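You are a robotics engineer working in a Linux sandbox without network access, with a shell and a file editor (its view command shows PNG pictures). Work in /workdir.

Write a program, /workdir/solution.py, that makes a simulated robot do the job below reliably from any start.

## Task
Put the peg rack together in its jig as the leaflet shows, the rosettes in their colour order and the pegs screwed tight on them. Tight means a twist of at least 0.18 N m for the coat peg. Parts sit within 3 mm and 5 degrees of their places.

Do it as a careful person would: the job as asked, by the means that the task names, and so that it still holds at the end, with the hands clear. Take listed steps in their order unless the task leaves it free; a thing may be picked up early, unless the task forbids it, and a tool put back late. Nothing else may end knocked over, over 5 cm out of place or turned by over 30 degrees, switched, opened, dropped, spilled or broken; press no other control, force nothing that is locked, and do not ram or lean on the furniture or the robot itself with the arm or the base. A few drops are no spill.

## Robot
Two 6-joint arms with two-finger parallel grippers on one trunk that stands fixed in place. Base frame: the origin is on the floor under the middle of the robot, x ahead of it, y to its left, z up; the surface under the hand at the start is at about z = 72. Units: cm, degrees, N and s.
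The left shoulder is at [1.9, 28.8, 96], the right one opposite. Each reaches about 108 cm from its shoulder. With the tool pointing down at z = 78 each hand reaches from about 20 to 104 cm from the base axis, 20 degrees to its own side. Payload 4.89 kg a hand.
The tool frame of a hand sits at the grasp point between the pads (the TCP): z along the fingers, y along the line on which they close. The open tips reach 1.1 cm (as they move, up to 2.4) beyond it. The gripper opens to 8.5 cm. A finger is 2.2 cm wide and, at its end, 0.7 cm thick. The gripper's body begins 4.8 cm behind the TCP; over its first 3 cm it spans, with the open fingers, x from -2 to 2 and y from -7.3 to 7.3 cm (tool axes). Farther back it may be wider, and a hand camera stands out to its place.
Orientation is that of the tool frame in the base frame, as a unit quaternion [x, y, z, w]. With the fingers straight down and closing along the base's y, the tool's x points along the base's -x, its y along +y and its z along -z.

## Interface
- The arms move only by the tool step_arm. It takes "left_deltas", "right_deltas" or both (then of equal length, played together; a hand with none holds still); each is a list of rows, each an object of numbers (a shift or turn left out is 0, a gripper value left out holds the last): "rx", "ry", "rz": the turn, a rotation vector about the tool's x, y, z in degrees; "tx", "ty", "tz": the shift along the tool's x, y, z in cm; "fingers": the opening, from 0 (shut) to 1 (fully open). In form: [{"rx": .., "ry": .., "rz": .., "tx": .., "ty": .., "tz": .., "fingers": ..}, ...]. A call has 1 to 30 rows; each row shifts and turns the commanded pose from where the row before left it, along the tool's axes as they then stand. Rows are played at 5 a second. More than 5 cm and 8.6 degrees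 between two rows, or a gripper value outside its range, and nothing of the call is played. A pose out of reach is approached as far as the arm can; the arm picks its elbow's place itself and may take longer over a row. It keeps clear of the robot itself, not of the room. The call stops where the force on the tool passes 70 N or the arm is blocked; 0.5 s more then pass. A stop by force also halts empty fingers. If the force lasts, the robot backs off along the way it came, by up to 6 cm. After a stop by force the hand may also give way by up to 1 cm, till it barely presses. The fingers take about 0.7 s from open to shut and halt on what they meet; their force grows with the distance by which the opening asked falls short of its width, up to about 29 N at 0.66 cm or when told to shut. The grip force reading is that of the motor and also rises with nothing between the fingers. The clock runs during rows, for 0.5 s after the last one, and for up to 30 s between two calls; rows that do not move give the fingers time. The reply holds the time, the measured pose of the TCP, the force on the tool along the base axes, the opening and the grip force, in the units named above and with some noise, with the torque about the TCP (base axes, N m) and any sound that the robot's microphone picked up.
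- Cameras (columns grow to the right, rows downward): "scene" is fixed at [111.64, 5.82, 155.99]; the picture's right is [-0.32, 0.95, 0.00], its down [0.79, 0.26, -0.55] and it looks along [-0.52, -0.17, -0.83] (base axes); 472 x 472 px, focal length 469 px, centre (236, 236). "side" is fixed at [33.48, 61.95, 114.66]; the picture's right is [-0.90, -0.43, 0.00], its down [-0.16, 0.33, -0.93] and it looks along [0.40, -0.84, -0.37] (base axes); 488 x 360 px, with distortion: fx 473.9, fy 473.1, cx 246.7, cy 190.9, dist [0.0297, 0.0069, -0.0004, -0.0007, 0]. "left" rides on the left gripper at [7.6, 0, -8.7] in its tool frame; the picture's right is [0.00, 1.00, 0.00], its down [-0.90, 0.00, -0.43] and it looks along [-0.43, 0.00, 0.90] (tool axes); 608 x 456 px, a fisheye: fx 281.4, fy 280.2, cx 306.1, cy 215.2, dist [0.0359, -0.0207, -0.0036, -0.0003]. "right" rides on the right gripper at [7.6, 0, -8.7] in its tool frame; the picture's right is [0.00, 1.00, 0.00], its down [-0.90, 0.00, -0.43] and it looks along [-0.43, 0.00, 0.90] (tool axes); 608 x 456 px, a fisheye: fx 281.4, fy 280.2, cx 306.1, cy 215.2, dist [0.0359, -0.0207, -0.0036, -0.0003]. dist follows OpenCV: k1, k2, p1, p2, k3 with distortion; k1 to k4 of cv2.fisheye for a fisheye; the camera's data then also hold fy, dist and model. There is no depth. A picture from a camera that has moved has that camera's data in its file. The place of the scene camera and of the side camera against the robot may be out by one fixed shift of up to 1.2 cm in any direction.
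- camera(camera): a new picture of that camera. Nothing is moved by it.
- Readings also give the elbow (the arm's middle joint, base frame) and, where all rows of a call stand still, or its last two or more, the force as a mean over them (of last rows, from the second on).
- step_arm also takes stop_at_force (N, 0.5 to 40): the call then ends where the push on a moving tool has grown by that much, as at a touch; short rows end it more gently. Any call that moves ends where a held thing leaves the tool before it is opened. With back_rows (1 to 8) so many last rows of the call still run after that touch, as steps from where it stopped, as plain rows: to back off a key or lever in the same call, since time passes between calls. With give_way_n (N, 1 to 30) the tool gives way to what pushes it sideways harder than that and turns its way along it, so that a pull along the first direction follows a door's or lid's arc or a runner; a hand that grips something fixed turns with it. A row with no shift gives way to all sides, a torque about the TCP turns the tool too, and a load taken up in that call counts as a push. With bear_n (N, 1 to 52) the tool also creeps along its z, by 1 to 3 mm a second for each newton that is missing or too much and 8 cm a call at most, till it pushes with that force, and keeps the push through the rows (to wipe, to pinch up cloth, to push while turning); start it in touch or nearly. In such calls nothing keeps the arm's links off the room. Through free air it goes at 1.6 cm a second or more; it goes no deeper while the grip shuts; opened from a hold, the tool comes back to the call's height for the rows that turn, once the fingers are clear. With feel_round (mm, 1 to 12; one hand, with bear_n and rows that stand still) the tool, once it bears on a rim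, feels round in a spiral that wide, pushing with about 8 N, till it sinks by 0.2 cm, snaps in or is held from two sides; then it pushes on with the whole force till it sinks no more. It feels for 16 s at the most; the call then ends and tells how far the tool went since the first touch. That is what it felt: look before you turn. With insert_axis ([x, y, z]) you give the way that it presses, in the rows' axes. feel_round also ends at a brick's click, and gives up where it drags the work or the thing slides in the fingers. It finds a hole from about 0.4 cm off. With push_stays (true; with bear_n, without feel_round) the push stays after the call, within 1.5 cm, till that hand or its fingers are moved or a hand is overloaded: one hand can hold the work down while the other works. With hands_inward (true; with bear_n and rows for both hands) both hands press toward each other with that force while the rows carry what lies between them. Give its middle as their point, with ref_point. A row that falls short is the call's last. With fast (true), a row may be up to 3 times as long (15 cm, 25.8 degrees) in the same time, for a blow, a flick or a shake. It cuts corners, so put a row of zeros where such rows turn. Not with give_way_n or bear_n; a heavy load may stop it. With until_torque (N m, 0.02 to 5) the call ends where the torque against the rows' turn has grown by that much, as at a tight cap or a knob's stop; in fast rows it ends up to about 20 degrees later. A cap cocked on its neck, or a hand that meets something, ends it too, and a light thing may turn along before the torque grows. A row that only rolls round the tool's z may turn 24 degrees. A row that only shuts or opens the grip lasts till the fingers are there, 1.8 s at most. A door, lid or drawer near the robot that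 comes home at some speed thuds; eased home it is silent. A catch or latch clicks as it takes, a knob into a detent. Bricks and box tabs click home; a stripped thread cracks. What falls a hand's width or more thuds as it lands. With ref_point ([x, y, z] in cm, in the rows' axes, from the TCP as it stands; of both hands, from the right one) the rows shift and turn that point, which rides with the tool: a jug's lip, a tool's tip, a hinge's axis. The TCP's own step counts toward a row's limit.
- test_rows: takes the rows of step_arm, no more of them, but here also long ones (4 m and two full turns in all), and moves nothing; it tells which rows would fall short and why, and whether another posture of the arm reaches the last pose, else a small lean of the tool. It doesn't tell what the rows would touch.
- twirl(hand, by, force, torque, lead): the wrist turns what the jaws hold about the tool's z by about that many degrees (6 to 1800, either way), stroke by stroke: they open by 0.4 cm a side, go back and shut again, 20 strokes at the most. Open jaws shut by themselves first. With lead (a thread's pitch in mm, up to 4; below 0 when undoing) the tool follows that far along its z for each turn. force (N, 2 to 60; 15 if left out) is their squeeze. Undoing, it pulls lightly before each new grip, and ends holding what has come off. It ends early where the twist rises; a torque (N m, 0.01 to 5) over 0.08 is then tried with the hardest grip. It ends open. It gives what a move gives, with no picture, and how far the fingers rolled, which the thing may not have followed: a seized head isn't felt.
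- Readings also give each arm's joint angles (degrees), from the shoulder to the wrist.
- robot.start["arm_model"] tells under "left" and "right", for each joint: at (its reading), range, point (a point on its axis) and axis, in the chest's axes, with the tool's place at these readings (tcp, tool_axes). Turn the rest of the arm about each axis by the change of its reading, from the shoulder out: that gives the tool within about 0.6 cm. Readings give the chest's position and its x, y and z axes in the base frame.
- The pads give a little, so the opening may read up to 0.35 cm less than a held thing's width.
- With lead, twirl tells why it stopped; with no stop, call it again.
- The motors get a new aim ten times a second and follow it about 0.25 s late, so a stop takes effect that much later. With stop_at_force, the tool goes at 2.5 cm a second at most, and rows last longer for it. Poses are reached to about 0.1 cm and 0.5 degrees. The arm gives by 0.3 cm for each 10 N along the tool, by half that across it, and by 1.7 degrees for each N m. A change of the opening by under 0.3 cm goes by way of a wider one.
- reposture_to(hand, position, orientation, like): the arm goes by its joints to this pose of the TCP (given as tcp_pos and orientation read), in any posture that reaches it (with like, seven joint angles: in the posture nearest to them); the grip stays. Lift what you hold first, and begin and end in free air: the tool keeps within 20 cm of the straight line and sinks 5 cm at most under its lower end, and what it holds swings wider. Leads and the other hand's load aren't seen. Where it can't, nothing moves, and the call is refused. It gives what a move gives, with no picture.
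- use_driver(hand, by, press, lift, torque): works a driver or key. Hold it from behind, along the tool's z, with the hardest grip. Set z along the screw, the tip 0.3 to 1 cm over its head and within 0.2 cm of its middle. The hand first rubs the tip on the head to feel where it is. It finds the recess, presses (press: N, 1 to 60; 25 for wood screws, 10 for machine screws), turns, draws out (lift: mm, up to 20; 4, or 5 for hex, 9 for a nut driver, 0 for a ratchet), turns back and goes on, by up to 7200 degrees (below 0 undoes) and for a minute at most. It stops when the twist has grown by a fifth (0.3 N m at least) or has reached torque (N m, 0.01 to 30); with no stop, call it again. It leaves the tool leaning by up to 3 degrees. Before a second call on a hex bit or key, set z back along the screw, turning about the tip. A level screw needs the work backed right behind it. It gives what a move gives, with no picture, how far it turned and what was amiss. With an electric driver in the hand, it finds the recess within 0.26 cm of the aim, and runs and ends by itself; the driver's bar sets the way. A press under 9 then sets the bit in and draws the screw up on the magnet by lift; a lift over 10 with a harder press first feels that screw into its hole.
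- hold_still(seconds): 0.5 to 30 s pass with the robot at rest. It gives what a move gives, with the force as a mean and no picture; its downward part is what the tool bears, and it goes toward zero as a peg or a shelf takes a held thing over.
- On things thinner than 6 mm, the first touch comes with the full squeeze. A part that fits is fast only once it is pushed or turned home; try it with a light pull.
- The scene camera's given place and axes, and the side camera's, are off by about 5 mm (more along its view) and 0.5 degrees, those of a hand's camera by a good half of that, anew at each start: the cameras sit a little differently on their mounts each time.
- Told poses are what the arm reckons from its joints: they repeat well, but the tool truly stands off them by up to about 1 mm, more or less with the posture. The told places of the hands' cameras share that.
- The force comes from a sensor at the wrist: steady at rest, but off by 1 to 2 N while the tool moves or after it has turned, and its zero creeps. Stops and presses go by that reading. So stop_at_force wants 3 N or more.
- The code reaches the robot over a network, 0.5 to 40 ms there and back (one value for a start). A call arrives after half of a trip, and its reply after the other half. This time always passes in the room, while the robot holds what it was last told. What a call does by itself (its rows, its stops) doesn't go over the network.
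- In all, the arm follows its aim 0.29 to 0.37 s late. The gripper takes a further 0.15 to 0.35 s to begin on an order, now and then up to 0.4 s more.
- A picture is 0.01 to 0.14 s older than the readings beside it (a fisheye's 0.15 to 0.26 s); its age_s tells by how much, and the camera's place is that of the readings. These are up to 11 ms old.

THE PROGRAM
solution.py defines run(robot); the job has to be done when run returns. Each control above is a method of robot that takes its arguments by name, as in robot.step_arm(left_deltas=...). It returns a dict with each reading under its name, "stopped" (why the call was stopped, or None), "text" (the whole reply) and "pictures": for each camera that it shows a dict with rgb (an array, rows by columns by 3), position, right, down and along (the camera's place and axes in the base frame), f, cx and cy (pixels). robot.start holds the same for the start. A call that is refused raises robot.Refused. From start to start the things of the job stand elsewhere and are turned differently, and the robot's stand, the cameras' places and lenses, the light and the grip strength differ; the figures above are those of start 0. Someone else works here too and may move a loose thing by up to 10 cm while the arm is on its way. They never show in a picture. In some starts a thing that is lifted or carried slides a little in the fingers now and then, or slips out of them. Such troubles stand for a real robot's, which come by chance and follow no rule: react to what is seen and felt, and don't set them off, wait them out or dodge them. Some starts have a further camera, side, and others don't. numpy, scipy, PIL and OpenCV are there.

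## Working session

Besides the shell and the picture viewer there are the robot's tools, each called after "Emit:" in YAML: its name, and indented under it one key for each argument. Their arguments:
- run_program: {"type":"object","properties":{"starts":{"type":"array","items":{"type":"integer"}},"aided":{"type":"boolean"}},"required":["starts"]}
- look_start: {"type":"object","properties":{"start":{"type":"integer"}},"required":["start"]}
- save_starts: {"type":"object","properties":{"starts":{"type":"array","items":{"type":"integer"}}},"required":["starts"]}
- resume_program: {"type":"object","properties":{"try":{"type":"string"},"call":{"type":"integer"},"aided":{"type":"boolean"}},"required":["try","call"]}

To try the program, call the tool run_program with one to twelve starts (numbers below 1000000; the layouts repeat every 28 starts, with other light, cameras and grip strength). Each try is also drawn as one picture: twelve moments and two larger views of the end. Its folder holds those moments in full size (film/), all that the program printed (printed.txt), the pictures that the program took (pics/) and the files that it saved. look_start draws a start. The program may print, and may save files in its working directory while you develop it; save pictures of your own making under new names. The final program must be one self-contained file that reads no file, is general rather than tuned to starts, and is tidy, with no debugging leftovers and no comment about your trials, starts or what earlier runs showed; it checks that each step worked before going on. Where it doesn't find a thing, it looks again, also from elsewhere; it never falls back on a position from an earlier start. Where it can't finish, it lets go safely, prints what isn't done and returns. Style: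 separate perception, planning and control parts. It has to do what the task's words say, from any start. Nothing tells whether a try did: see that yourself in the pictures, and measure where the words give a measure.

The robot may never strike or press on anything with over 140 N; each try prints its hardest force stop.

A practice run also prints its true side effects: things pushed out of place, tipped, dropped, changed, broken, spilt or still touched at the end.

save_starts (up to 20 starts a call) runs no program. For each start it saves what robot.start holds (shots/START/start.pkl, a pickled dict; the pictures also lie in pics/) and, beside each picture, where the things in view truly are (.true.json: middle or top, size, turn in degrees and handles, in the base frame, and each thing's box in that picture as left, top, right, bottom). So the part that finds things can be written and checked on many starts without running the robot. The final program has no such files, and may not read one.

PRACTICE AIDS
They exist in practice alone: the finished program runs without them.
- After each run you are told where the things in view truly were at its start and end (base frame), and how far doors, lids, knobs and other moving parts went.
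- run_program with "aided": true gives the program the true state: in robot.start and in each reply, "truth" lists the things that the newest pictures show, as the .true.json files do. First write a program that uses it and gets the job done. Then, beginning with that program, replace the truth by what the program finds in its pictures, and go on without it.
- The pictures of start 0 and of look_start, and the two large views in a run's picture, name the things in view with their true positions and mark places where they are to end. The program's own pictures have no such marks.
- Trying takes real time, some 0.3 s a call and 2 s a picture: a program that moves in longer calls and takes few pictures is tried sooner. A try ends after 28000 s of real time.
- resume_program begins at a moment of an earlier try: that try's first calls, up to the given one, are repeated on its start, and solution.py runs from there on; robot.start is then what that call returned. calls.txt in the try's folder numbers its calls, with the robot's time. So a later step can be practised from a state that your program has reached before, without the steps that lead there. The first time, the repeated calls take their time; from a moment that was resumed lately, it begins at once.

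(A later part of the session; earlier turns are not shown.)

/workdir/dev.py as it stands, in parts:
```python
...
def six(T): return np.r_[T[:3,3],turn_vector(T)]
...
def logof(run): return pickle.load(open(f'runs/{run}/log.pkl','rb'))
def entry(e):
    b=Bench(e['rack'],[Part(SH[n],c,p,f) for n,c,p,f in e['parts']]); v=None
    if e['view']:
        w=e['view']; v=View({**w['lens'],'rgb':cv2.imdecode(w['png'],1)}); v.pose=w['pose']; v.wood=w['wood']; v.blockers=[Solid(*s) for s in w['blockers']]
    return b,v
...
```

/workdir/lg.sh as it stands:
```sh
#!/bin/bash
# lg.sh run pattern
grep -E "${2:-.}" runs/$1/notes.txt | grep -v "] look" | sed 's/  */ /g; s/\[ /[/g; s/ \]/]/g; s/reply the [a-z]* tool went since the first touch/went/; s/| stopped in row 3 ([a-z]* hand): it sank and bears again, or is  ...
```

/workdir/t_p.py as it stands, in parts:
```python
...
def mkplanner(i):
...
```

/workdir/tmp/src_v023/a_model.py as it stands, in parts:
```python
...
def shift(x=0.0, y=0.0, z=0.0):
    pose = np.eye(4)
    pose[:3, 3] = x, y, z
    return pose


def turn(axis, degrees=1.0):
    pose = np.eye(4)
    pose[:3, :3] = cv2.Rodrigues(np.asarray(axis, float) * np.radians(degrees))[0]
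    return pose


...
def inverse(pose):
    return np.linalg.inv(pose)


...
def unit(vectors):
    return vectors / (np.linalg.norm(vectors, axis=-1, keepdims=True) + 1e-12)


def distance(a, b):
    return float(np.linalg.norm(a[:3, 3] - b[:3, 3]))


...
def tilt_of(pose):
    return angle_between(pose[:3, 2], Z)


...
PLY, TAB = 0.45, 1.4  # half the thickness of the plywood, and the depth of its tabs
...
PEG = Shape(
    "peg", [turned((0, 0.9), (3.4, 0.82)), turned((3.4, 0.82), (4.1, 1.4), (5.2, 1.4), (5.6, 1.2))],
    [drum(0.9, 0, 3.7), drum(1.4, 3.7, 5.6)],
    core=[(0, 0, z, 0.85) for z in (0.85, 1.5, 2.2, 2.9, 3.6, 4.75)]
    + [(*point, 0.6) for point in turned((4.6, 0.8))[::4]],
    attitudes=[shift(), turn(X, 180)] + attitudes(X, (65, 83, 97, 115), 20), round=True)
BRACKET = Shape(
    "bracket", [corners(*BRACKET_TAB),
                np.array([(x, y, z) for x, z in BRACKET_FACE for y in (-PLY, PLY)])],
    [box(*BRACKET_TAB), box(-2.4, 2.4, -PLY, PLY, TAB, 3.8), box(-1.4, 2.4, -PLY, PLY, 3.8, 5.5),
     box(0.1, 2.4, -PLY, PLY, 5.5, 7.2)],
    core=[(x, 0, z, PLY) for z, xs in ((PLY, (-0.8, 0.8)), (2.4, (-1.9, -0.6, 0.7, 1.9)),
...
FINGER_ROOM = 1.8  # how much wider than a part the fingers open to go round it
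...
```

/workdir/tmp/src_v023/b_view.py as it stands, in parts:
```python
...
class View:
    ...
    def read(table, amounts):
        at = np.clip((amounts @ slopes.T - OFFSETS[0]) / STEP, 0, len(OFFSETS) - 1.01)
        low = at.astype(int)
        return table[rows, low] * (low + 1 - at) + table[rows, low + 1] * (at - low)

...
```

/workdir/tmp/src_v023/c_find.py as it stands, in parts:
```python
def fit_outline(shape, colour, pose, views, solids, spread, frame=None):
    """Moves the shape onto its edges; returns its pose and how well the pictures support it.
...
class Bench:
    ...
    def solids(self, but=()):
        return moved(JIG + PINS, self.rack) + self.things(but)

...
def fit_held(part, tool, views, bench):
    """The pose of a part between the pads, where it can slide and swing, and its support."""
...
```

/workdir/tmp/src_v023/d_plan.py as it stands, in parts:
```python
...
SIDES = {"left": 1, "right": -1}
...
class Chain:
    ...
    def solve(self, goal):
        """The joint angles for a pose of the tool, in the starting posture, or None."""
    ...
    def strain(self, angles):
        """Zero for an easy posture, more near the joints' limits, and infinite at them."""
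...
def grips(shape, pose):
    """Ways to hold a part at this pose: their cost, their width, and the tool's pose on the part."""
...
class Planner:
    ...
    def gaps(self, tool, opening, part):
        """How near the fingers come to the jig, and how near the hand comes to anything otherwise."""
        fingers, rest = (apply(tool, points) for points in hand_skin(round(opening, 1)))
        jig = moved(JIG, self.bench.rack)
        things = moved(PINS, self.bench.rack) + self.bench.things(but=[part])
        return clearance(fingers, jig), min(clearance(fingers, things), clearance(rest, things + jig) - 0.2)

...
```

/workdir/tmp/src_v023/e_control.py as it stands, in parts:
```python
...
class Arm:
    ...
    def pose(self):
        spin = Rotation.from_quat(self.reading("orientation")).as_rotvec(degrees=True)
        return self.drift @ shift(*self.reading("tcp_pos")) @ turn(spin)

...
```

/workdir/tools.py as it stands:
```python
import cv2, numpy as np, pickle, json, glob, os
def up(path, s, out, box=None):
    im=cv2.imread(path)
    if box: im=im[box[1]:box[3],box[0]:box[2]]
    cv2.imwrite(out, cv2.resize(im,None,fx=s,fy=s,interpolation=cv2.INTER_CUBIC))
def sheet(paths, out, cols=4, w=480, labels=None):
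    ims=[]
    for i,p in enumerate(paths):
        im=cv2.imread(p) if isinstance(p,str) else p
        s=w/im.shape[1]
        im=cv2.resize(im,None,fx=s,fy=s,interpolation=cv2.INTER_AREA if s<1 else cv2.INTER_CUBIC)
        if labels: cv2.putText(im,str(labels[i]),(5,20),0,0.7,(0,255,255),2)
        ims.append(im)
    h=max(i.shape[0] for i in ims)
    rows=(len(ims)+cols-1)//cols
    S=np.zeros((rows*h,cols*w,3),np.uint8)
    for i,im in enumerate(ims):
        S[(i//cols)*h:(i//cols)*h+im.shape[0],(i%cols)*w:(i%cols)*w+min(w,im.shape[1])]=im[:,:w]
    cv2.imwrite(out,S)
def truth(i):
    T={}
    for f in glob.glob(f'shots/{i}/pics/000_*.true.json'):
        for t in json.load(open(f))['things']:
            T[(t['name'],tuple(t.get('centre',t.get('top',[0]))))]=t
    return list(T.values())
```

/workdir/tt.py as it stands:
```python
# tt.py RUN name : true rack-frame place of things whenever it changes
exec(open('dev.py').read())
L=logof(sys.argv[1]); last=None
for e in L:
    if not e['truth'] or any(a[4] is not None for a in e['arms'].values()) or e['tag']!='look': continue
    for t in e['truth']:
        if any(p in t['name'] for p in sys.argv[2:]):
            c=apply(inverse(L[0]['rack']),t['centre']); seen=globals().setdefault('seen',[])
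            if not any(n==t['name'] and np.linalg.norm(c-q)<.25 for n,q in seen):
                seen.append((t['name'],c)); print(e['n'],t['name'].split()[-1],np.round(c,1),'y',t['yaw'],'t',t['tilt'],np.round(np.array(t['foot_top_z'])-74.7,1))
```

View /workdir/runs/023_start417/film.png

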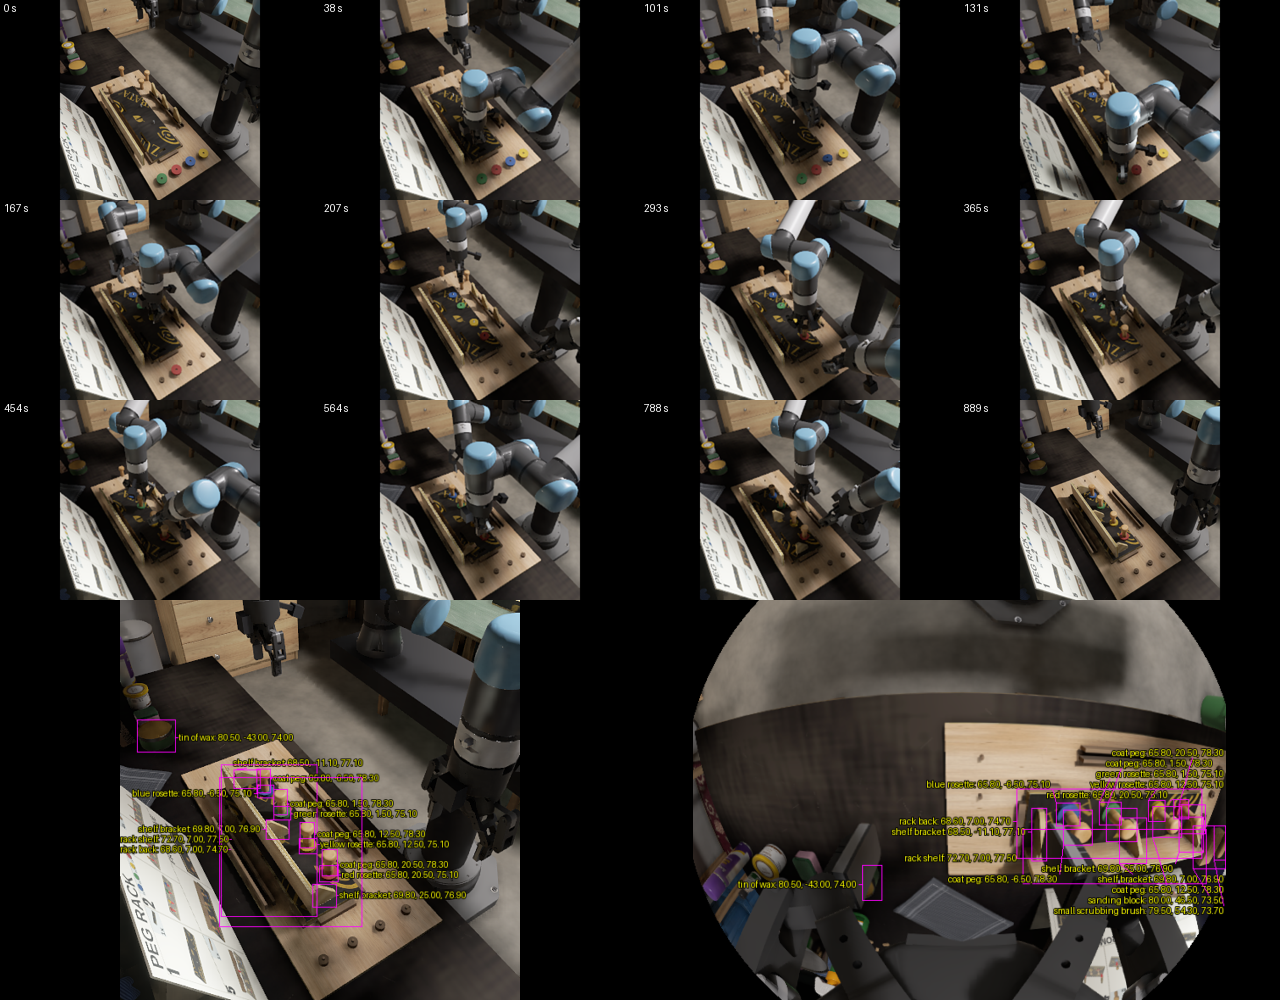

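```bash
cd /workdir && ./lg.sh 023_start416 "DROP|find peg|trouble|transfer peg" 160 | head -24; python3 tt.py 023_start416 peg | tail -12; cat t_held.py; cat t_mc.py; cat ov.py
```

```text
[19 p10 40s] find peg 0.55 [0.08 -32.9 0.1] 0.0
[19 p10 40s] find peg 0.46 [9.07 -27.85 1.] 0.0
[19 p10 40s] find peg 0.46 [-10.09 -30.88 1.] 0.0
[19 p10 40s] find peg 0.39 [-10.52 -23.77 1.] 0.0
[29 p12 90s] DROP blue rosette 2 9
[30 p12 93s] trouble the blue rosette slipped out of the fingers
[128 p39 243s] ==== transfer peg 4.13 right False [-10.52 -23.77 3.85 0 0 0.16] [-8.5 -10. 3.85 0 0 0.]
[134 p40 267s] DROP peg lift 7
[135 p40 270s] trouble the peg slipped out of the fingers
[144 p43 280s] find peg 0.41 [-10.57 -23.99 1.] 0.0
[144 p43 280s] ==== transfer peg 4.13 right False [-10.57 -23.99 3.85 0 0 0.12] [-8.5 -10. 3.85 0 0 0.]
[159 p47 314s] ==== transfer peg 0.91 left True [-8.53 -9.99 3.85 0 0 0.] [-2.8 13.5 6.45 0 0 0.]
[192 p51 395s] ==== transfer peg 0.96 right True [9.07 -27.85 3.85 0 0 -1.39] [-2.8 5.5 6.45 0 0 0.]
[199 p52 409s] DROP peg 2 9
[200 p52 412s] trouble the peg slipped out of the fingers
[209 p55 422s] find peg 0.37 [7.48 -14.99 -0.07] 93.94
[209 p55 422s] ==== transfer peg 0.99 right True [-10.09 -30.88 3.85 0 0 0.05] [-2.8 5.5 6.45 0 0 0.]
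[245 p59 505s] ==== transfer peg 0.54 right True [0.08 -32.9 2.95 0 0 0.81] [-2.8 -5.5 6.45 0 0 0.]
[278 p63 585s] trouble there is no way to take hold of a peg
[285 p66 621s] find peg 0.35 [7.65 -15.09 -0.26] 88.87
[285 p66 621s] trouble there is no way to take hold of a peg
[292 p69 654s] find peg 0.36 [7.65 -15.09 -0.24] 88.54
[292 p69 654s] trouble there is no way to take hold of a peg
[299 p72 687s] find peg 0.36 [7.65 -15.09 -0.21] 88.85
25 peg [-10.1 -30.9   1. ] y -54.0 t 0 [-1.8  3.8]
25 peg [  0.1 -33.    0.1] y 111.0 t 0 [-2.7  2.9]
25 peg [-10.5 -23.8   1. ] y 177.0 t 0 [-1.8  3.8]
25 peg [  9.1 -27.9   1. ] y -45.0 t 0 [-1.8  3.8]
140 peg [-10.5 -24.1   1. ] y 173.0 t 0 [-1.8  3.8]
159 peg [ -8.5 -10.    1. ] y 173.0 t 0 [-1.8  3.8]
192 peg [-2.8 13.5  3.6] y 156.0 t 0 [0.8 6.4]
205 peg [  7.5 -15.    0. ] y 5.0 t 91 [-1.8  1.7]
245 peg [-2.8  5.5  3.6] y -69.0 t 0 [0.8 6.4]
278 peg [-2.9 -5.5  3.6] y 95.0 t 0 [0.8 6.4]
442 peg [  7.7 -15.1  -0.3] y 9.0 t 87 [-2.2  1.6]
exec(open('dev.py').read())
def note(*a,**k): pass
rng=np.random.default_rng(0); import collections
R=collections.defaultdict(list)
for run in sorted(glob.glob('runs/021*')+glob.glob('runs/018*')):
    L=logof(run[5:]); n=collections.Counter()
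    for e,f in zip(L,L[1:]):
        H=[h for h,a in e['arms'].items() if a[4] is not None]
        if not(H and e['view'] and f['view'] and f['n']==e['n']+1): continue
        tool,grip=e['arms'][H[0]][0],e['arms'][H[0]][4]
        nm=min([p for p in e['parts'] if p[2] is not None],key=lambda p:distance(p[2],tool@inverse(grip)))[0]
        n[nm]+=1
        if nm not in sys.argv[1:] or n[nm]!=(1 if nm=='shelf' else 1+len(R[nm])//6%3): continue
        b,v=entry(e); _,w=entry(f)
        p=min([p for p in b.parts if p.pose is not None],key=lambda p:distance(p.pose,tool@inverse(grip)))
        ref,s0=fit_held(p,tool,[v,w],b); pads=tool@shift(z=1.2)
        for k in range(6):
            d=np.array([rng.uniform(-.6,.6),0,rng.uniform(-.2,.8),0,rng.uniform(-1,1)*(4 if nm=='shelf' else 10),0])
            p.pose=pads@inverse(nudge(d))@inverse(pads)@ref
            q,s=fit_held(p,tool,[v,w],b)
            R[nm].append(np.linalg.norm(apply(q,p.shape.skin)-apply(ref,p.shape.skin),axis=1).max())
for k,v in R.items(): print(k,len(v),np.percentile(v,[50,75,90,97,100]),'bad',np.mean(np.array(v)>.3))
# t_mc.py kind seed0 seed1 : planner coverage for fallen parts
exec(open('t_p.py').read().split("if __name__")[0])
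def note(*a,**k): pass
kind=sys.argv[1]; shape=SH[kind]
def case(seed):
  rng=np.random.default_rng(seed); lay=rng.integers(28)
  s,b,pl=mkplanner(lay); rack=b.rack
  for c,y in zip(HUES,STUD_YS):
    p=[p for p in b.parts if p.colour==c][0]
    if shape is not ROSETTE or c in('blue','green'): p.pose=rack@shift(STUD_X,y); p.fitted=True
  pegs=[p for p in b.parts if p.shape is PEG]
  if shape is not ROSETTE:
    b.parts=[p for p in b.parts if p not in pegs]+[Part(PEG,'peg',rack@shift(STUD_X,y,.8),True) for y in STUD_YS]
  p={PEG:b.parts[-1],BRACKET:[p for p in b.parts if p.shape is BRACKET][0],ROSETTE:[p for p in b.parts if p.colour=='yellow'][0]}[shape]; p.fitted=False
  if shape is BRACKET:
    for q,y in zip([q for q in b.parts if q.shape is BRACKET and q is not p],BRACKET_YS): q.pose=rack@shift(BRACKET_X,y,-TAB); q.fitted=True
  place=rack@{PEG:shift(STUD_X,-13.5,.8),BRACKET:shift(BRACKET_X,-18,-TAB),ROSETTE:shift(STUD_X,5.5)}[shape]
  com={PEG:(0,0,3.4),BRACKET:(.45,0,3.2),ROSETTE:(0,0,.4)}[shape]; sk=np.concatenate([s.skin(.3) for s in shape.solids])-com
  while 1:
    x,y=(rng.uniform(-19,10),rng.uniform(-40,12)) if shape is PEG else (rng.uniform(-18,6),rng.uniform(-24,24)) if shape is BRACKET else (rng.uniform(-14,10),rng.uniform(-14,36))
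    A=rack@shift(x,y,0)@turn(Z,rng.uniform(0,360)); F=turn(X,rng.choice([90,-90])*(shape is not ROSETTE))
    best=None
    for a,c in itertools.product(range(-42,43,3),[0] if shape is PEG else range(-42,43,3)):
        P=A@turn((a,c,0))@F; q=apply(P,sk); h=(b.ground(q)-q[:,2]).max()
        if best is None or h<best[0]-1e-6: best=(h,P,a,c)
    P=shift(z=best[0])@best[1]@shift(*-np.array(com))
    if max(map(abs,best[2:]))<42 and clearance(apply(P,shape.skin),b.things(but=[p])+moved(PINS,rack))>0: break
  p.pose=P; return lay,b,pl,p,place
if __name__=='__main__':
 for seed in range(int(sys.argv[2]),int(sys.argv[3])):
  lay,b,pl,p,place=case(seed); out=f'{seed} L{lay} {np.round(apply(inverse(b.rack),p.middle),1)} z{np.round(p.pose[:3,2],1)} up{np.round(p.pose[2,:3],1)}'; ok='FAIL'
  for k in range(4):
    t=time.time(); tr=pl.transfer([p],place)
    if tr is None: out+=f' none {time.time()-t:.0f}s'; break
    out+=f' | {pl.cost:.1f} {tr.hand[0]} w{tr.width} {180-tilt_of(p.pose@tr.grip):.0f}>{180-tilt_of(tr.goal@tr.grip):.0f} {time.time()-t:.0f}s'
    oh=[h for h in SIDES if h!=tr.hand][0]
    try:
        a=p.pose@tr.grip; pl.standby(oh,[a,tr.goal@tr.grip]); pl.route(tr.hand,pl.viewpoint(tr.hand,-9,20*SIDES[tr.hand],15),backed_off(a,HOVER),tr.width+FINGER_ROOM)
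        p.pose=backed_off(a,3.5)@inverse(tr.grip); pl.route(tr.hand,p.pose@tr.grip,shift(z=3)@tr.goal@tr.grip,tr.width,p)
        p.pose=shift(z=3)@tr.goal; pl.lookout(oh,p.pose@tr.grip,tr.width,p)
    except Trouble as e: out+=f' TROUBLE {e} {six(inverse(b.rack)@tr.goal@tr.grip)[:3]}'; break
    p.pose=tr.goal
    if tr.final: ok='ok'; break
  print(ok,' '.join(out.split()),flush=True)
exec(open('dev.py').read())
L=logof(sys.argv[1]); ims=[]
for e in L:
    if e['n'] in map(int,sys.argv[2:]) and e['view']:
        b,v=entry(e); ims.append(overlay(b,v)[...,::-1].copy())
sheet(ims,'tmp/o.png',2,900 if len(ims)<3 else 760)
```

```bash
cd /workdir && cat dev.py; sed -n 1,30p t_p.py; cat > /tmp/a.py <<'E'
exec(open('t_p.py').read().split("if __name__")[0])
def note(*a,**k): pass
L=logof('023_start416'); e=[e for e in L if e['n']>=270 and e['view']][0]
s,b0,pl=mkplanner(416%28); b,v=entry(e); pl.bench=b
p=[p for p in b.parts if p.shape is PEG and not p.fitted and p.pose is not None][0]
print(e['n'],six(inverse(b.rack)@p.pose), p.pose[:3,2])
R=[]
for cost,w,g in grips(PEG,p.pose):
    t=p.pose@g
    if tilt_of(t)<110: continue
    gp=pl.gaps(t,w+FINGER_ROOM,p)
    R.append((min(gp),gp,w,180-tilt_of(t),[pl.chains[h].strain(pl.chains[h].solve(t)) for h in SIDES]))
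for r in sorted(R,key=lambda r:-r[0])[:15]: print(np.round(r[1],2),r[2],round(r[3]),r[4])
E
python3 /tmp/a.py; python3 ov.py 023_start416 283 285
```

```text
import glob,pickle,time,sys,json
for _f in sorted(glob.glob('src/[a-y]_*.py')): exec(compile(open(_f).read(),_f,'exec'))
from tools import sheet,truth
from cam import save,bright,grid
np.set_printoptions(precision=2,suppress=True,linewidth=200)
def toolpose(p):
    return shift(*p['tcp'])@turn(Rotation.from_quat(p['quat']).as_rotvec(degrees=True))
def mkview(p):
    v=View(p); v.tool=toolpose(p); v.blockers=moved(hand_solids(p.get('w',8.5))[:-2],v.tool); v.hand=p['hand']; return v
def draw(v,pts,s=2,im=None,col=(0,255,255)):
    if im is None: im=cv2.resize(bright(v.rgb,.75),None,fx=s,fy=s,interpolation=cv2.INTER_CUBIC)
    for u in v.project(pts): cv2.circle(im,tuple(np.int32(np.clip((u+.5)*s-.5,-99,9999)*16)),10,col,-1,cv2.LINE_AA,4)
    return im
def ortho(v,F,xr,yr,z,res):
    P=lattice(np.arange(xr[1],xr[0],-1/res),np.arange(yr[1],yr[0],-1/res),[z])[:,:,0]
    return np.clip(sample(v.rgb,v.project(apply(F,P))),0,255).astype(np.uint8)

def six(T): return np.r_[T[:3,3],turn_vector(T)]
def note(*a,quiet=False):
    if not quiet: print(*[round(x,2) if isinstance(x,float) else x for x in a])
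def tparts(T):
    out=[]
    for t in T:
        c=np.array(t.get('centre',[0,0,0]),float);n=t['name']
        if n=='coat peg':
            if t['tilt']<5: out.append(Part(PEG,'peg',shift(*c)@shift(z=-2.8)))
            else: out.append(Part(PEG,'peg',shift(*c)@turn(X,t['tilt'])@shift(z=-2.8)))
        elif 'rosette' in n: out.append(Part(ROSETTE,n.split()[0],shift(*c)@shift(z=-.4)))
        elif 'bracket' in n: out.append(Part(BRACKET,'ply',shift(*c)@turn(Z,-90)@shift(z=-3.6)))
        elif n=='rack shelf': out.append(Part(SHELF,'wood',shift(*c)@shift(z=-4.2)))
    return out
def load(s,idx=(0,2,3,5,6,7)):
    D=pickle.load(open(f'runs/006_start{s}/shots.pkl','rb')); B=shift(*D['c'][:2],74.7)
    V=[mkview(p) for i,p in enumerate(D['shots']) if i//2 in idx]
    b=Bench(B@nudge([.6,-.5,0,0,0,1]))
    for v in V: v.wood=b.wood_tone(v)
    R=[]
    for h in ('left','right'):
        m,r,sup=fit_jig([v for v in V if v.hand==h],b,(.35,.35,.35,.5,.5,.5),(.8,.8,0,0,0,1.2)); R.append(six(inverse(B)@r))
        print(s,h,six(m),R[-1],round(sup,2))
    b.rack=B@nudge(np.mean(R,0))
    return b,V,tparts(truth(s%28))
def crop(v,part,b,pose=None,size=250,half=None,solids=None):
    pose=part.pose if pose is None else pose
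    P,T=outline(part.shape,pose,v.pose[:3,3]); ok=v.shows(P,b.solids(but=[part]) if solids is None else solids)
    if ok.sum()<25: return None
    uv=v.project(P); c=(uv.min(0)+uv.max(0))/2; h=half or (uv.max(0)-uv.min(0)).max()/2+8; s=size/2/h
    im=cv2.warpAffine(bright(v.rgb,.8),np.array([[s,0,size/2-s*c[0]],[0,s,size/2-s*c[1]]]),(size,size),flags=cv2.INTER_CUBIC)
    sup=probe(v,P,T,part.colour,[np.eye(4)])[1][:,len(OFFSETS)//2]
    for u,k,o in zip(uv,sup,ok):
        cv2.circle(im,tuple(np.int32(((u-c)*s+size/2)*16)),14,(0,0,0) if not o else (0,255,0) if k>.35 else (0,80,255) if k>.15 else (255,0,0),-1,cv2.LINE_AA,4)
    return im[...,::-1].copy()
NOM=shift(7.62,0,-8.68)@turn(Y,-25.5)@turn(Z,90)
def mk2(p,w=8.5):
    v=View(p); v.tool=v.pose@inverse(NOM); v.blockers=moved(hand_solids(w)[:-2],v.tool); return v
SH={s.name:s for s in (ROSETTE,PEG,BRACKET,SHELF,LEAFLET)}
def logof(run): return pickle.load(open(f'runs/{run}/log.pkl','rb'))
def entry(e):
    b=Bench(e['rack'],[Part(SH[n],c,p,f) for n,c,p,f in e['parts']]); v=None
    if e['view']:
        w=e['view']; v=View({**w['lens'],'rgb':cv2.imdecode(w['png'],1)}); v.pose=w['pose']; v.wood=w['wood']; v.blockers=[Solid(*s) for s in w['blockers']]
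    return b,v
def overlay(b,v,s=2):
    im=None
    for p in b.parts:
        if p.pose is not None:
            P,_=outline(p.shape,p.pose,v.pose[:3,3]); im=draw(v,P[v.shows(P,b.solids(but=[p]))],s,im)
    for r,z in((BACK,0),(PLATE,PLATE_Z)):
        P=apply(b.rack,rim(r,z,.8)[0]); im=draw(v,P[v.shows(P,b.solids())],s,im,(255,0,255))
    return draw(v,apply(b.rack,[(STUD_X,y,STUD_TOP) for y in STUD_YS]),s,im,(255,0,0))
exec(open('dev.py').read())
def mkplanner(i):
    s=pickle.load(open(f'shots/{i}/start.pkl','rb')); T=truth(i)
    c=[np.array(t['centre'][:2])-({'red':1,'yellow':-11,'blue':-5,'green':7}[t['name'].split()[0]],27) for t in T if 'rosette' in t['name']][0]
    b=Bench(shift(*c,74.7),[p for p in tparts(T) if p.shape in (PEG,)])
    b.parts+=[Part(SHELF,'wood',b.rack@shift(9.8,0,-1.8)),Part(LEAFLET,'paper',b.rack@shift(13,5,-1.97)@turn(Y,22))]+[Part(BRACKET,'ply',b.rack@shift(-12,y,-1.8)@turn(Z,-90)) for y in (0,9,-9)]+[Part(ROSETTE,c,b.rack@shift(x,27,-.8)) for c,x in {'red':1,'yellow':-11,'blue':-5,'green':7}.items()]
    P=pickle.load(open('tmp/lf.pkl','rb'))[i]
    if P is not None: [p for p in b.parts if p.shape is LEAFLET][0].pose=P
    chest=pose_of(s['chest position'],s['chest axes'])
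    return s,b,Planner({h:Chain(s['arm_model'][h],chest) for h in SIDES},b)
if __name__=='__main__':
  for i in map(int,sys.argv[1:]):
    s,b,pl=mkplanner(i); rack=b.rack
    V=[View(p) if n in('scene','side') else mk2(p) for n,p in s['pictures'].items()]; print('L',i,rack[:2,3])
    places=[(ROSETTE,c,rack@shift(STUD_X,y)) for c,y in zip(HUES,STUD_YS)][::-1]+[(PEG,'peg',rack@shift(STUD_X,y,.8)) for y in STUD_YS]+[(BRACKET,'ply',rack@shift(BRACKET_X,y,-TAB)) for y in BRACKET_YS]+[(SHELF,'wood',rack@shift(SHELF_X,0,-TAB))]
    for sh,c,pose in places:
        for k in range(3):
            t=time.time(); P=[p for p in b.loose() if p.shape is sh and p.colour==c]
            if not P: break
            tr=pl.transfer(P,pose); cost=pl.cost; p=tr.part if tr else P[0]
            if tr is None: print('  NONE',p,six(inverse(rack)@p.pose)); break
            f=lambda T:np.int32(np.round(six(inverse(rack)@T@tr.grip@DOWN)))
            if cost>3 or len(sys.argv)<4: print(' ',p,round(cost,1),tr.hand,tr.final,f(p.pose),f(tr.goal),round(time.time()-t,1))
            oh=[h for h in SIDES if h!=tr.hand][0]
            try: pl.standby(oh,[p.pose@tr.grip,tr.goal@tr.grip]); p.pose=shift(z=3)@tr.goal; lo=six(inverse(rack)@pl.lookout(oh,p.pose@tr.grip,tr.width,p))[:3]; len(sys.argv)<3 and print("      lookout",lo)
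            except Trouble as e: print('  STANDBY',e)
            p.pose=tr.goal
            if tr.final: p.fitted=True; break
278 [   7.69  -17.78    0.13    3.37 -128.96 -120.3 ] [-0.07  1.   -0.07]
[-0.12  0.42] 5.6 20 [inf, 0.0]
[-0.12  0.42] 5.6 20 [inf, inf]
[-0.33  0.29] 5.6 20 [inf, 0.0]
[-0.33  0.29] 5.6 20 [inf, inf]
[ 0.06 -0.56] 5.6 4 [inf, 0.0]
[ 0.06 -0.56] 5.6 4 [inf, inf]
[-0.17 -0.57] 5.6 4 [inf, 0.0]
[-0.17 -0.57] 5.6 4 [inf, inf]
[-0.52 -0.63] 2.8 58 [inf, inf]
[ 0.02 -0.64] 5.6 20 [inf, inf]
[-0.54 -0.64] 2.8 67 [inf, inf]
[-0.11 -0.64] 5.6 20 [inf, inf]
[-0.47 -0.65] 2.8 50 [inf, inf]
[-0.47 -0.65] 2.8 50 [inf, inf]
[-0.63 -0.65] 2.8 50 [inf, inf]
```

View /workdir/tmp/o.png

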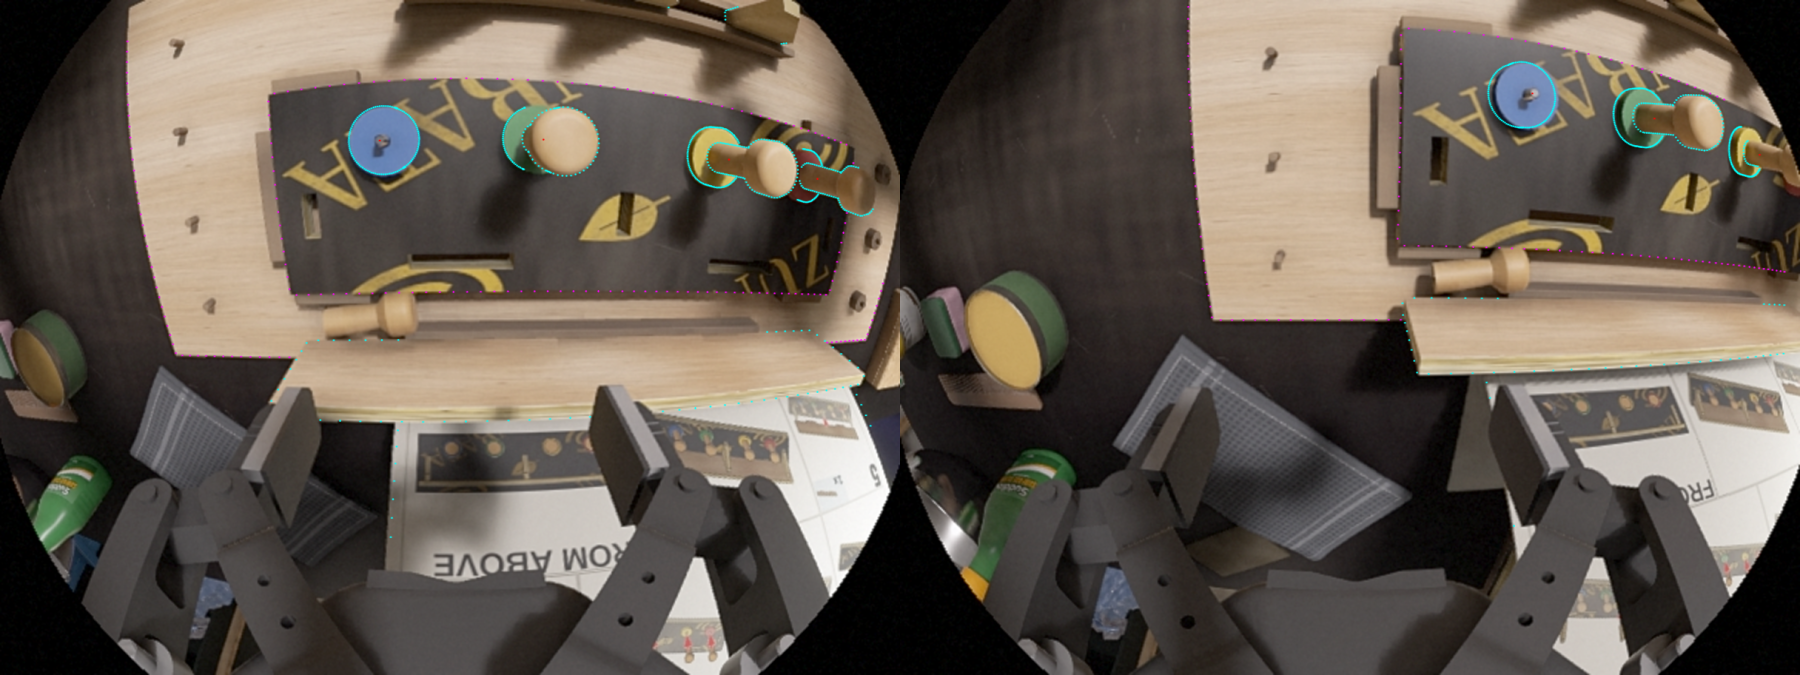

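```bash
cd /workdir && cat > t_tw.py <<'E'
exec(open('dev.py').read())
def note(*a,**k): pass
SW=shift(2.4,0,TAB)@turn(unit(Z-X),180)@shift(-2.4,0,-TAB)
for run in sorted(glob.glob('runs/021*')+glob.glob('runs/023*')+glob.glob('runs/022*')):
    L=logof(run[5:]); out=[]
    for e,f in zip(L,L[1:]):
        H=[h for h,a in e['arms'].items() if a[4] is not None]
        if not(H and e['view'] and f['view'] and f['n']==e['n']+1): continue
        tool,grip=e['arms'][H[0]][0],e['arms'][H[0]][4]
        nm=min([p for p in e['parts'] if p[2] is not None],key=lambda p:distance(p[2],tool@inverse(grip)))[0]
        if nm!='bracket': continue
        b,v=entry(e); _,w=entry(f)
        p=min([p for p in b.parts if p.pose is not None],key=lambda p:distance(p.pose,tool@inverse(grip)))
        ref,s0=fit_held(p,tool,[v,w],b)
        q,s=fit_outline(BRACKET,'ply',ref@SW,[v,w],b.solids(but=[p]),(.5,.05,.5,1,8,1),ref@SW@shift(z=3.6))
        out.append(f"{e['n']}:{s0:.2f}/{s or 0:.2f}")
    print(run[5:],*out)
E
python3 t_tw.py
```

```text
021_start1000 310:0.37/0.27 327:0.30/0.22 344:0.42/0.29
021_start1001 259:0.34/0.27 275:0.30/0.23 292:0.44/0.28
021_start1002 237:0.33/0.22 253:0.30/0.22 270:0.43/0.27
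021_start1003 237:0.39/0.20 253:0.29/0.22 270:0.43/0.31
021_start1004 269:0.39/0.30 287:0.33/0.20 305:0.44/0.30
021_start1005 238:0.36/0.27 254:0.30/0.22 270:0.41/0.23
021_start1006 257:0.32/0.27 274:0.29/0.21 291:0.39/0.27
021_start1007 257:0.36/0.30 274:0.29/0.19 291:0.41/0.24
022_start400 32:0.35/0.24 36:0.38/0.26 54:0.22/0.20 58:0.22/0.22 62:0.31/0.24 71:0.38/0.27 75:0.36/0.25 108:0.39/0.26
022_start401 267:0.37/0.28 284:0.22/0.16 288:0.18/0.14
022_start402 78:0.37/0.25 94:0.24/0.14 111:0.31/0.29 128:0.35/0.28
022_start403 78:0.22/0.14 96:0.26/0.11 113:0.21/0.17 134:0.28/0.15 151:0.31/0.17 168:0.41/0.28
022_start404 63:0.22/0.15
022_start405 115:0.38/0.26 133:0.25/0.15 150:0.23/0.10 167:0.32/0.35 184:0.32/0.20 216:0.24/0.23 234:0.42/0.30
022_start406 107:0.28/0.29 163:0.22/0.18 183:0.24/0.22 201:0.34/0.28
022_start407
023_start410 390:0.27/0.24 408:0.28/0.23 427:0.25/0.35 455:0.39/0.22 472:0.36/0.29 490:0.39/0.29
023_start411 374:0.32/0.25 390:0.31/0.21 406:0.28/0.25 410:0.28/0.25 427:0.40/0.27
023_start412 406:0.43/0.24 423:0.29/0.20 439:0.31/0.24 458:0.43/0.27
023_start413 343:0.30/0.25 361:0.26/0.19 379:0.20/0.14 383:0.23/0.19 431:0.27/0.16 448:0.29/0.26 465:0.38/0.25
023_start414 303:0.24/0.19 319:0.27/0.19 351:0.30/0.17 368:0.40/0.29
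023_start415 337:0.36/0.29 353:0.33/0.26 371:0.33/0.22 390:0.38/0.28
023_start416 417:0.39/0.26 435:0.28/0.23
023_start417 337:0.32/0.22 353:0.29/0.25 407:0.22/0.22 424:0.27/0.36 428:0.34/0.39 432:0.35/0.39
```

```bash
cd /workdir && ./lg.sh 023_start410 . 190 | sed -n '/DROP peg/,/tighten/p' | head -50; echo; ./lg.sh 023_start410 . 190 | sed -n '/DROP bracket/,/transfer shelf/p' | head -70; ./lg.sh 022_start405 "^\[(16[0-9]|17[0-9]) " 190
```

```text
[117 p36 212s] DROP peg lift 7
[118 p36 215s] trouble the peg slipped out of the fingers
[127 p39 228s] find peg 0.37 [-14.91 -16.71 1.] 0.0
[127 p39 228s] ==== transfer peg 1.13 left True [-14.91 -16.71 3.85 0 0 15.99] [-2.8 13.5 6.45 0 0 0.]
[130 p40 238s] relook peg 0.19 [0.14 0.02 0 0 0. -0.] | tb [0.11 -0.1 0.] tilt 0
[130 p40 238s] gone? peg 0.19 [-14.77 -16.68 1.]
[133 p40 243s] gripped peg 2.75 [-0.09 0.01 0.06 0.08 0.24 0.1]
[138 p42 251s] held peg 0.2 [0.03 0.04 -0.11 0.1 0.01 0.01] | tb [-0.05 0.02 0.07] tilt 1
[138 p42 251s] trouble the peg does not show in the fingers as it should
[149 p45 267s] find peg 0.37 [1.44 14.44 2.8] 0.0
[149 p45 267s] ==== transfer peg -0.13 left True [1.44 14.44 5.65 0 0 0.27] [-2.8 13.5 6.45 0 0 -0.]
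[152 p46 272s] relook peg 0.35 [0.06 0.01 0 0 0. -0.] | tb [0.06 -0.04 0.] tilt 0
[155 p46 278s] gripped peg 2.75 [-0.01 0.03 -0.02 -0.23 -0.23 -0.27]
[160 p48 282s] held peg 0.16 [0.03 0.01 0.06 0.16 0.14 -0.] | tb [-0.01 0.07 -0.23] tilt 3
[160 p48 282s] held peg 0.17 [0.25 0.01 0.1 0.18 -3.1 0.] | tb [-0.01 0.07 -0.23] tilt 3
[160 p48 282s] trouble the peg does not show in the fingers as it should
[171 p51 298s] find peg 0.35 [1.51 14.43 2.8] 0.0
[171 p51 298s] ==== transfer peg -0.13 left True [1.51 14.43 5.65 0 0 0.15] [-2.8 13.5 6.45 0 0 -0.]
[174 p52 303s] relook peg 0.33 [0.05 0.02 0 0 0. -0.] | tb [-0.01 -0.03 0.] tilt 0
[177 p52 308s] gripped peg 2.75 [0.03 -0.08 -0.01 0 0.11 0.1]
[182 p54 313s] held peg 0.22 [-0.04 0.05 -0.08 -0.07 -0.22 0.] | tb [0.06 0.04 0.05] tilt 0
[184 p54 316s] seat touch True 0.07
[201 p54 365s] regrip 2.75 26.1
[202 p54 369s] tighten 0.0
[222 p56 408s] DROP peg lift 7
[223 p56 410s] trouble the peg slipped out of the fingers
[232 p59 420s] find peg 0.43 [-8.05 -30.44 1.] 0.0
[232 p59 420s] ==== transfer peg 0.96 right True [-8.05 -30.44 3.85 0 0 1.17] [-2.8 5.5 6.45 0 0 -0.]
[235 p60 426s] relook peg 0.47 [-0.01 -0.06 0 0. 0 -0.] | tb [0.05 -0.06 0.] tilt 0
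[238 p60 432s] gripped peg 2.75 [-0.01 0 0.01 -0.23 0.46 -0.15]
[243 p62 438s] held peg 0.26 [-0.04 0.01 0.1 0.33 -0.26 0.] | tb [-0.05 0.04 0.04] tilt 1
[245 p62 441s] seat touch True -0.15
[262 p62 490s] regrip 2.75 26.0
[263 p62 494s] tighten 0.0

[372 p72 734s] DROP bracket 14 21
[373 p72 740s] trouble the bracket slipped out of the fingers
[380 p75 746s] find bracket 0.3 [-11.94 18.11 1.8] 0.0
[380 p75 746s] ==== transfer bracket 0.92 left True [-12.03 -0.81 4.6 0 0 -90.37] [2.05 18. 5. 0 0 -0.]
[383 p76 755s] relook bracket 0.52 [-0.06 0.07 0 0. 0 0.26] | tb [0.02 -0.09 -0.] tilt 0
[386 p76 760s] gripped bracket 0.87 [0.03 -0.01 0 0.08 0.08 0.32]
[391 p78 768s] held bracket 0.27 [-0.07 0.07 -0.01 -0.36 -0.22 0.12] | tb [0.03 0.09 0.05] tilt 0
[393 p78 771s] seat touch True 1.19
[394 p78 773s] seat borne [0 -0.02 0.79 0.02 -0.1 0.02]
[395 p78 781s] went: [0.21, -0.1, 0.02] sank
[395 p78 781s] seat felt [0.09 -0.07 0.03 0.59 0.93 0.93]
[398 p80 783s] placed bracket 0.41 [0.04 -0.14 -0.09 -1.19 -0.34 -0.46] | tb [0.03 0.07 0.1] tilt 0
[398 p80 783s] ==== transfer bracket 0.77 right True [-12. -9.78 4.6 0 0 -90.22] [2.05 0 5. 0 0 -0.]
[401 p81 792s] relook bracket 0.52 [-0.03 0 0. 0 0. 0.05] | tb [0. -0.02 -0.] tilt 0
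[404 p81 797s] gripped bracket 0.87 [0.1 0.05 0.05 -0.41 -0.08 -0.07]
[409 p83 804s] held bracket 0.28 [-0.13 0.03 -0.04 -0.16 -0.43 0.14] | tb [0.18 0.15 0.02] tilt 0
[411 p83 807s] seat touch True 1.24
[412 p83 809s] seat borne [-0.01 0.01 1.21 0.16 -0.08 -0.01]
[413 p83 813s] went: [-0.09, -0.1, -1.21] sank
[413 p83 813s] seat felt [-0.04 -0.04 0.02 0.85 -0.54 -0.01]
[416 p85 815s] placed bracket 0.47 [-0.13 -0.09 0.01 -0.46 0.67 -0.38] | tb [0.04 0.07 -0.01] tilt 0
[416 p85 815s] ==== transfer bracket 1.96 right True [-12.74 18.12 4.6 0 0 179.46] [2.05 -18. 5. 0 0 -0.]
[419 p86 823s] relook bracket 0.41 [0.4 -0.05 0 0 0 0.08] | tb [-1.86 0.19 -1.2] tilt 90
[422 p86 828s] gripped bracket 0.87 [0. 0 -0.04 -0.12 -0.11 -0.19]
[428 p88 840s] held bracket 0.2 [-0.09 0.08 -0.05 -0.21 -0.3 0.26] | tb [1.35 0.04 -1.24] tilt 90
[428 p88 840s] held bracket 0.25 [0.15 0.09 1.61 -0.35 -8.2 0.31] | tb [1.35 0.04 -1.24] tilt 90
[429 p88 842s] trouble the bracket slipped out of the fingers
[430 p88 842s] reply stopped in row 1 (right hand): the held thing left the tool
[430 p88 842s] trouble an arm was stopped on its way
[445 p98 855s] find bracket 0.37 [-1.26 -17.6 2.35] 90.0
[445 p98 855s] ==== transfer bracket 24.18 right False [-1.09 -18.87 1.89 42.86 48.93 -74.24] [-11.5 -22.96 -0.07 -23.51 -23.51 -87.75]
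[448 p99 881s] relook bracket 0.41 [0. -0.06 -0.05 -0.54 0 -0.] | tb [0.06 0 0.05] tilt 90
[451 p99 886s] gripped bracket 7.19 [0 -0.02 0.01 0.21 0 -0.15]
[456 p101 892s] held bracket 0.39 [-0.09 -0.03 0 0.03 0.05 0.08] | tb [-0.08 0.09 0.1] tilt 90
[458 p101 896s] seat touch True 0.24
[460 p102 898s] set down 0.28 [-0.04 0 0.11 0 0.07 0.]
[462 p102 900s] ==== transfer bracket 13.06 right False [-11.44 -22.46 0.58 0.03 -45. 0.07] [-13.93 -9. 1.63 -68.88 0 166.3]
[465 p103 907s] relook bracket 0.3 [-0.04 0 0.01 0 -0.32 -0.] | tb [0.01 0.06 -0.05] tilt 90
[468 p103 912s] gripped bracket 4.81 [-0.01 0.05 0.07 -0.09 -0.03 0.09]
[473 p105 920s] held bracket 0.36 [0.03 -0.05 -0.08 -0.58 0.27 -0.24] | tb [-0.04 0.1 0.07] tilt 1
[475 p105 924s] seat touch True 0.71
[476 p105 938s] went: [-0.51, -0.46, -0.48] sank
[476 p105 938s] seat felt [-0.5 0.56 0.15 0.06 1.18 0.74]
[478 p106 940s] set down 0.46 [-0.46 0.01 0 0. 0 0.09]
[480 p106 943s] ==== transfer bracket 0.6 right True [-12.01 -8.66 4.6 0 0 90.09] [2.05 -18. 5. 0 0 -0.]
[483 p107 948s] relook bracket 0.45 [0.07 -0.01 0 0. 0 0.35] | tb [0.01 0.06 0.] tilt 0
[486 p107 953s] gripped bracket 0.87 [-0.06 -0.02 0.03 0.08 -0.08 0.38]
[491 p109 961s] held bracket 0.39 [0.17 0.05 -0.05 0.46 0.43 -0.1] | tb [-0.18 -0.03 0.04] tilt 0
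[493 p109 964s] seat touch True 1.25
[494 p109 965s] seat borne [-0.06 -0.03 0.75 -0.12 -0.03 -0.1]
[495 p109 983s] went: [0.15, 0.06, -0.13]
[495 p109 983s] seat felt [0.26 0.04 -0.14 -0.23 -1.06 -0.22]
[498 p111 986s] placed bracket 0.46 [0.02 0.14 0.01 0.71 -0.63 0.63] | tb [-0.03 -0.1 -0.01] tilt 0
[498 p111 986s] ==== transfer shelf 2.08 left True [9.83 2.55 5.8 0 0 90.] [4.2 2.6 6.2 0 0 90.]
[160 p60 313s] relook bracket 0.37 [-0.01 0 -0.04 0 -0.23 -0.] | tb [0.07 0.04 -0.05] tilt 90
[163 p60 318s] gripped bracket 4.79 [-0.02 -0.05 0.03 0.38 -0.11 0.14]
[168 p62 326s] held bracket 0.32 [0.01 0.03 -0.04 -0.18 -0.66 0.3] | tb [-0.06 -0.05 0.03] tilt 0
[170 p62 330s] seat touch True 0.46
[172 p63 332s] set down 0.28 [-0.05 0.17 0 0. 0 2.61]
[174 p63 335s] ==== transfer bracket 1.3 right True [-12.21 9.75 4.6 0 0 92.61] [2.05 0 5. 0 0 0.]
[177 p64 340s] relook bracket 0.45 [-0.09 -0.12 0 0. 0 -1.95] | tb [0.18 -0.04 0.] tilt 0
```

```bash
cd /workdir && python3 ov.py 023_start410 130 159 160 243; grep -h "held peg" runs/02[13]*/notes.txt runs/018*/notes.txt | awk '{print $6}' | sort -n | head -30 | tr '\n' ' '; echo;  grep -h "held bracket" runs/021*/notes.txt runs/018*/notes.txt | awk '{print $6}' | sort -n | head -12 | tr '\n' ' '; echo; grep -h "held .* rosette" runs/02[13]*/notes.txt runs/018*/notes.txt | awk '{print $7}' | sort -n | head -12 | tr '\n' ' '; echo; grep -h "held shelf" runs/02[13]*/notes.txt runs/018*/notes.txt | awk '{print $6}' | sort -n | head -12 | tr '\n' ' '
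```

```text
0.09 0.16 0.17 0.2 0.21 0.22 0.22 0.23 0.24 0.24 0.24 0.25 0.25 0.25 0.25 0.25 0.26 0.26 0.27 0.27 0.27 0.27 0.27 0.28 0.28 0.28 0.28 0.28 0.28 0.28 
0.26 0.26 0.28 0.28 0.29 0.29 0.29 0.3 0.3 0.3 0.3 0.3 
0.33 0.34 0.34 0.35 0.36 0.36 0.36 0.37 0.37 0.37 0.38 0.38 
0.12 0.15 0.15 0.3 0.32 0.32 0.34 0.36 0.36 0.37 0.37 0.37 
```

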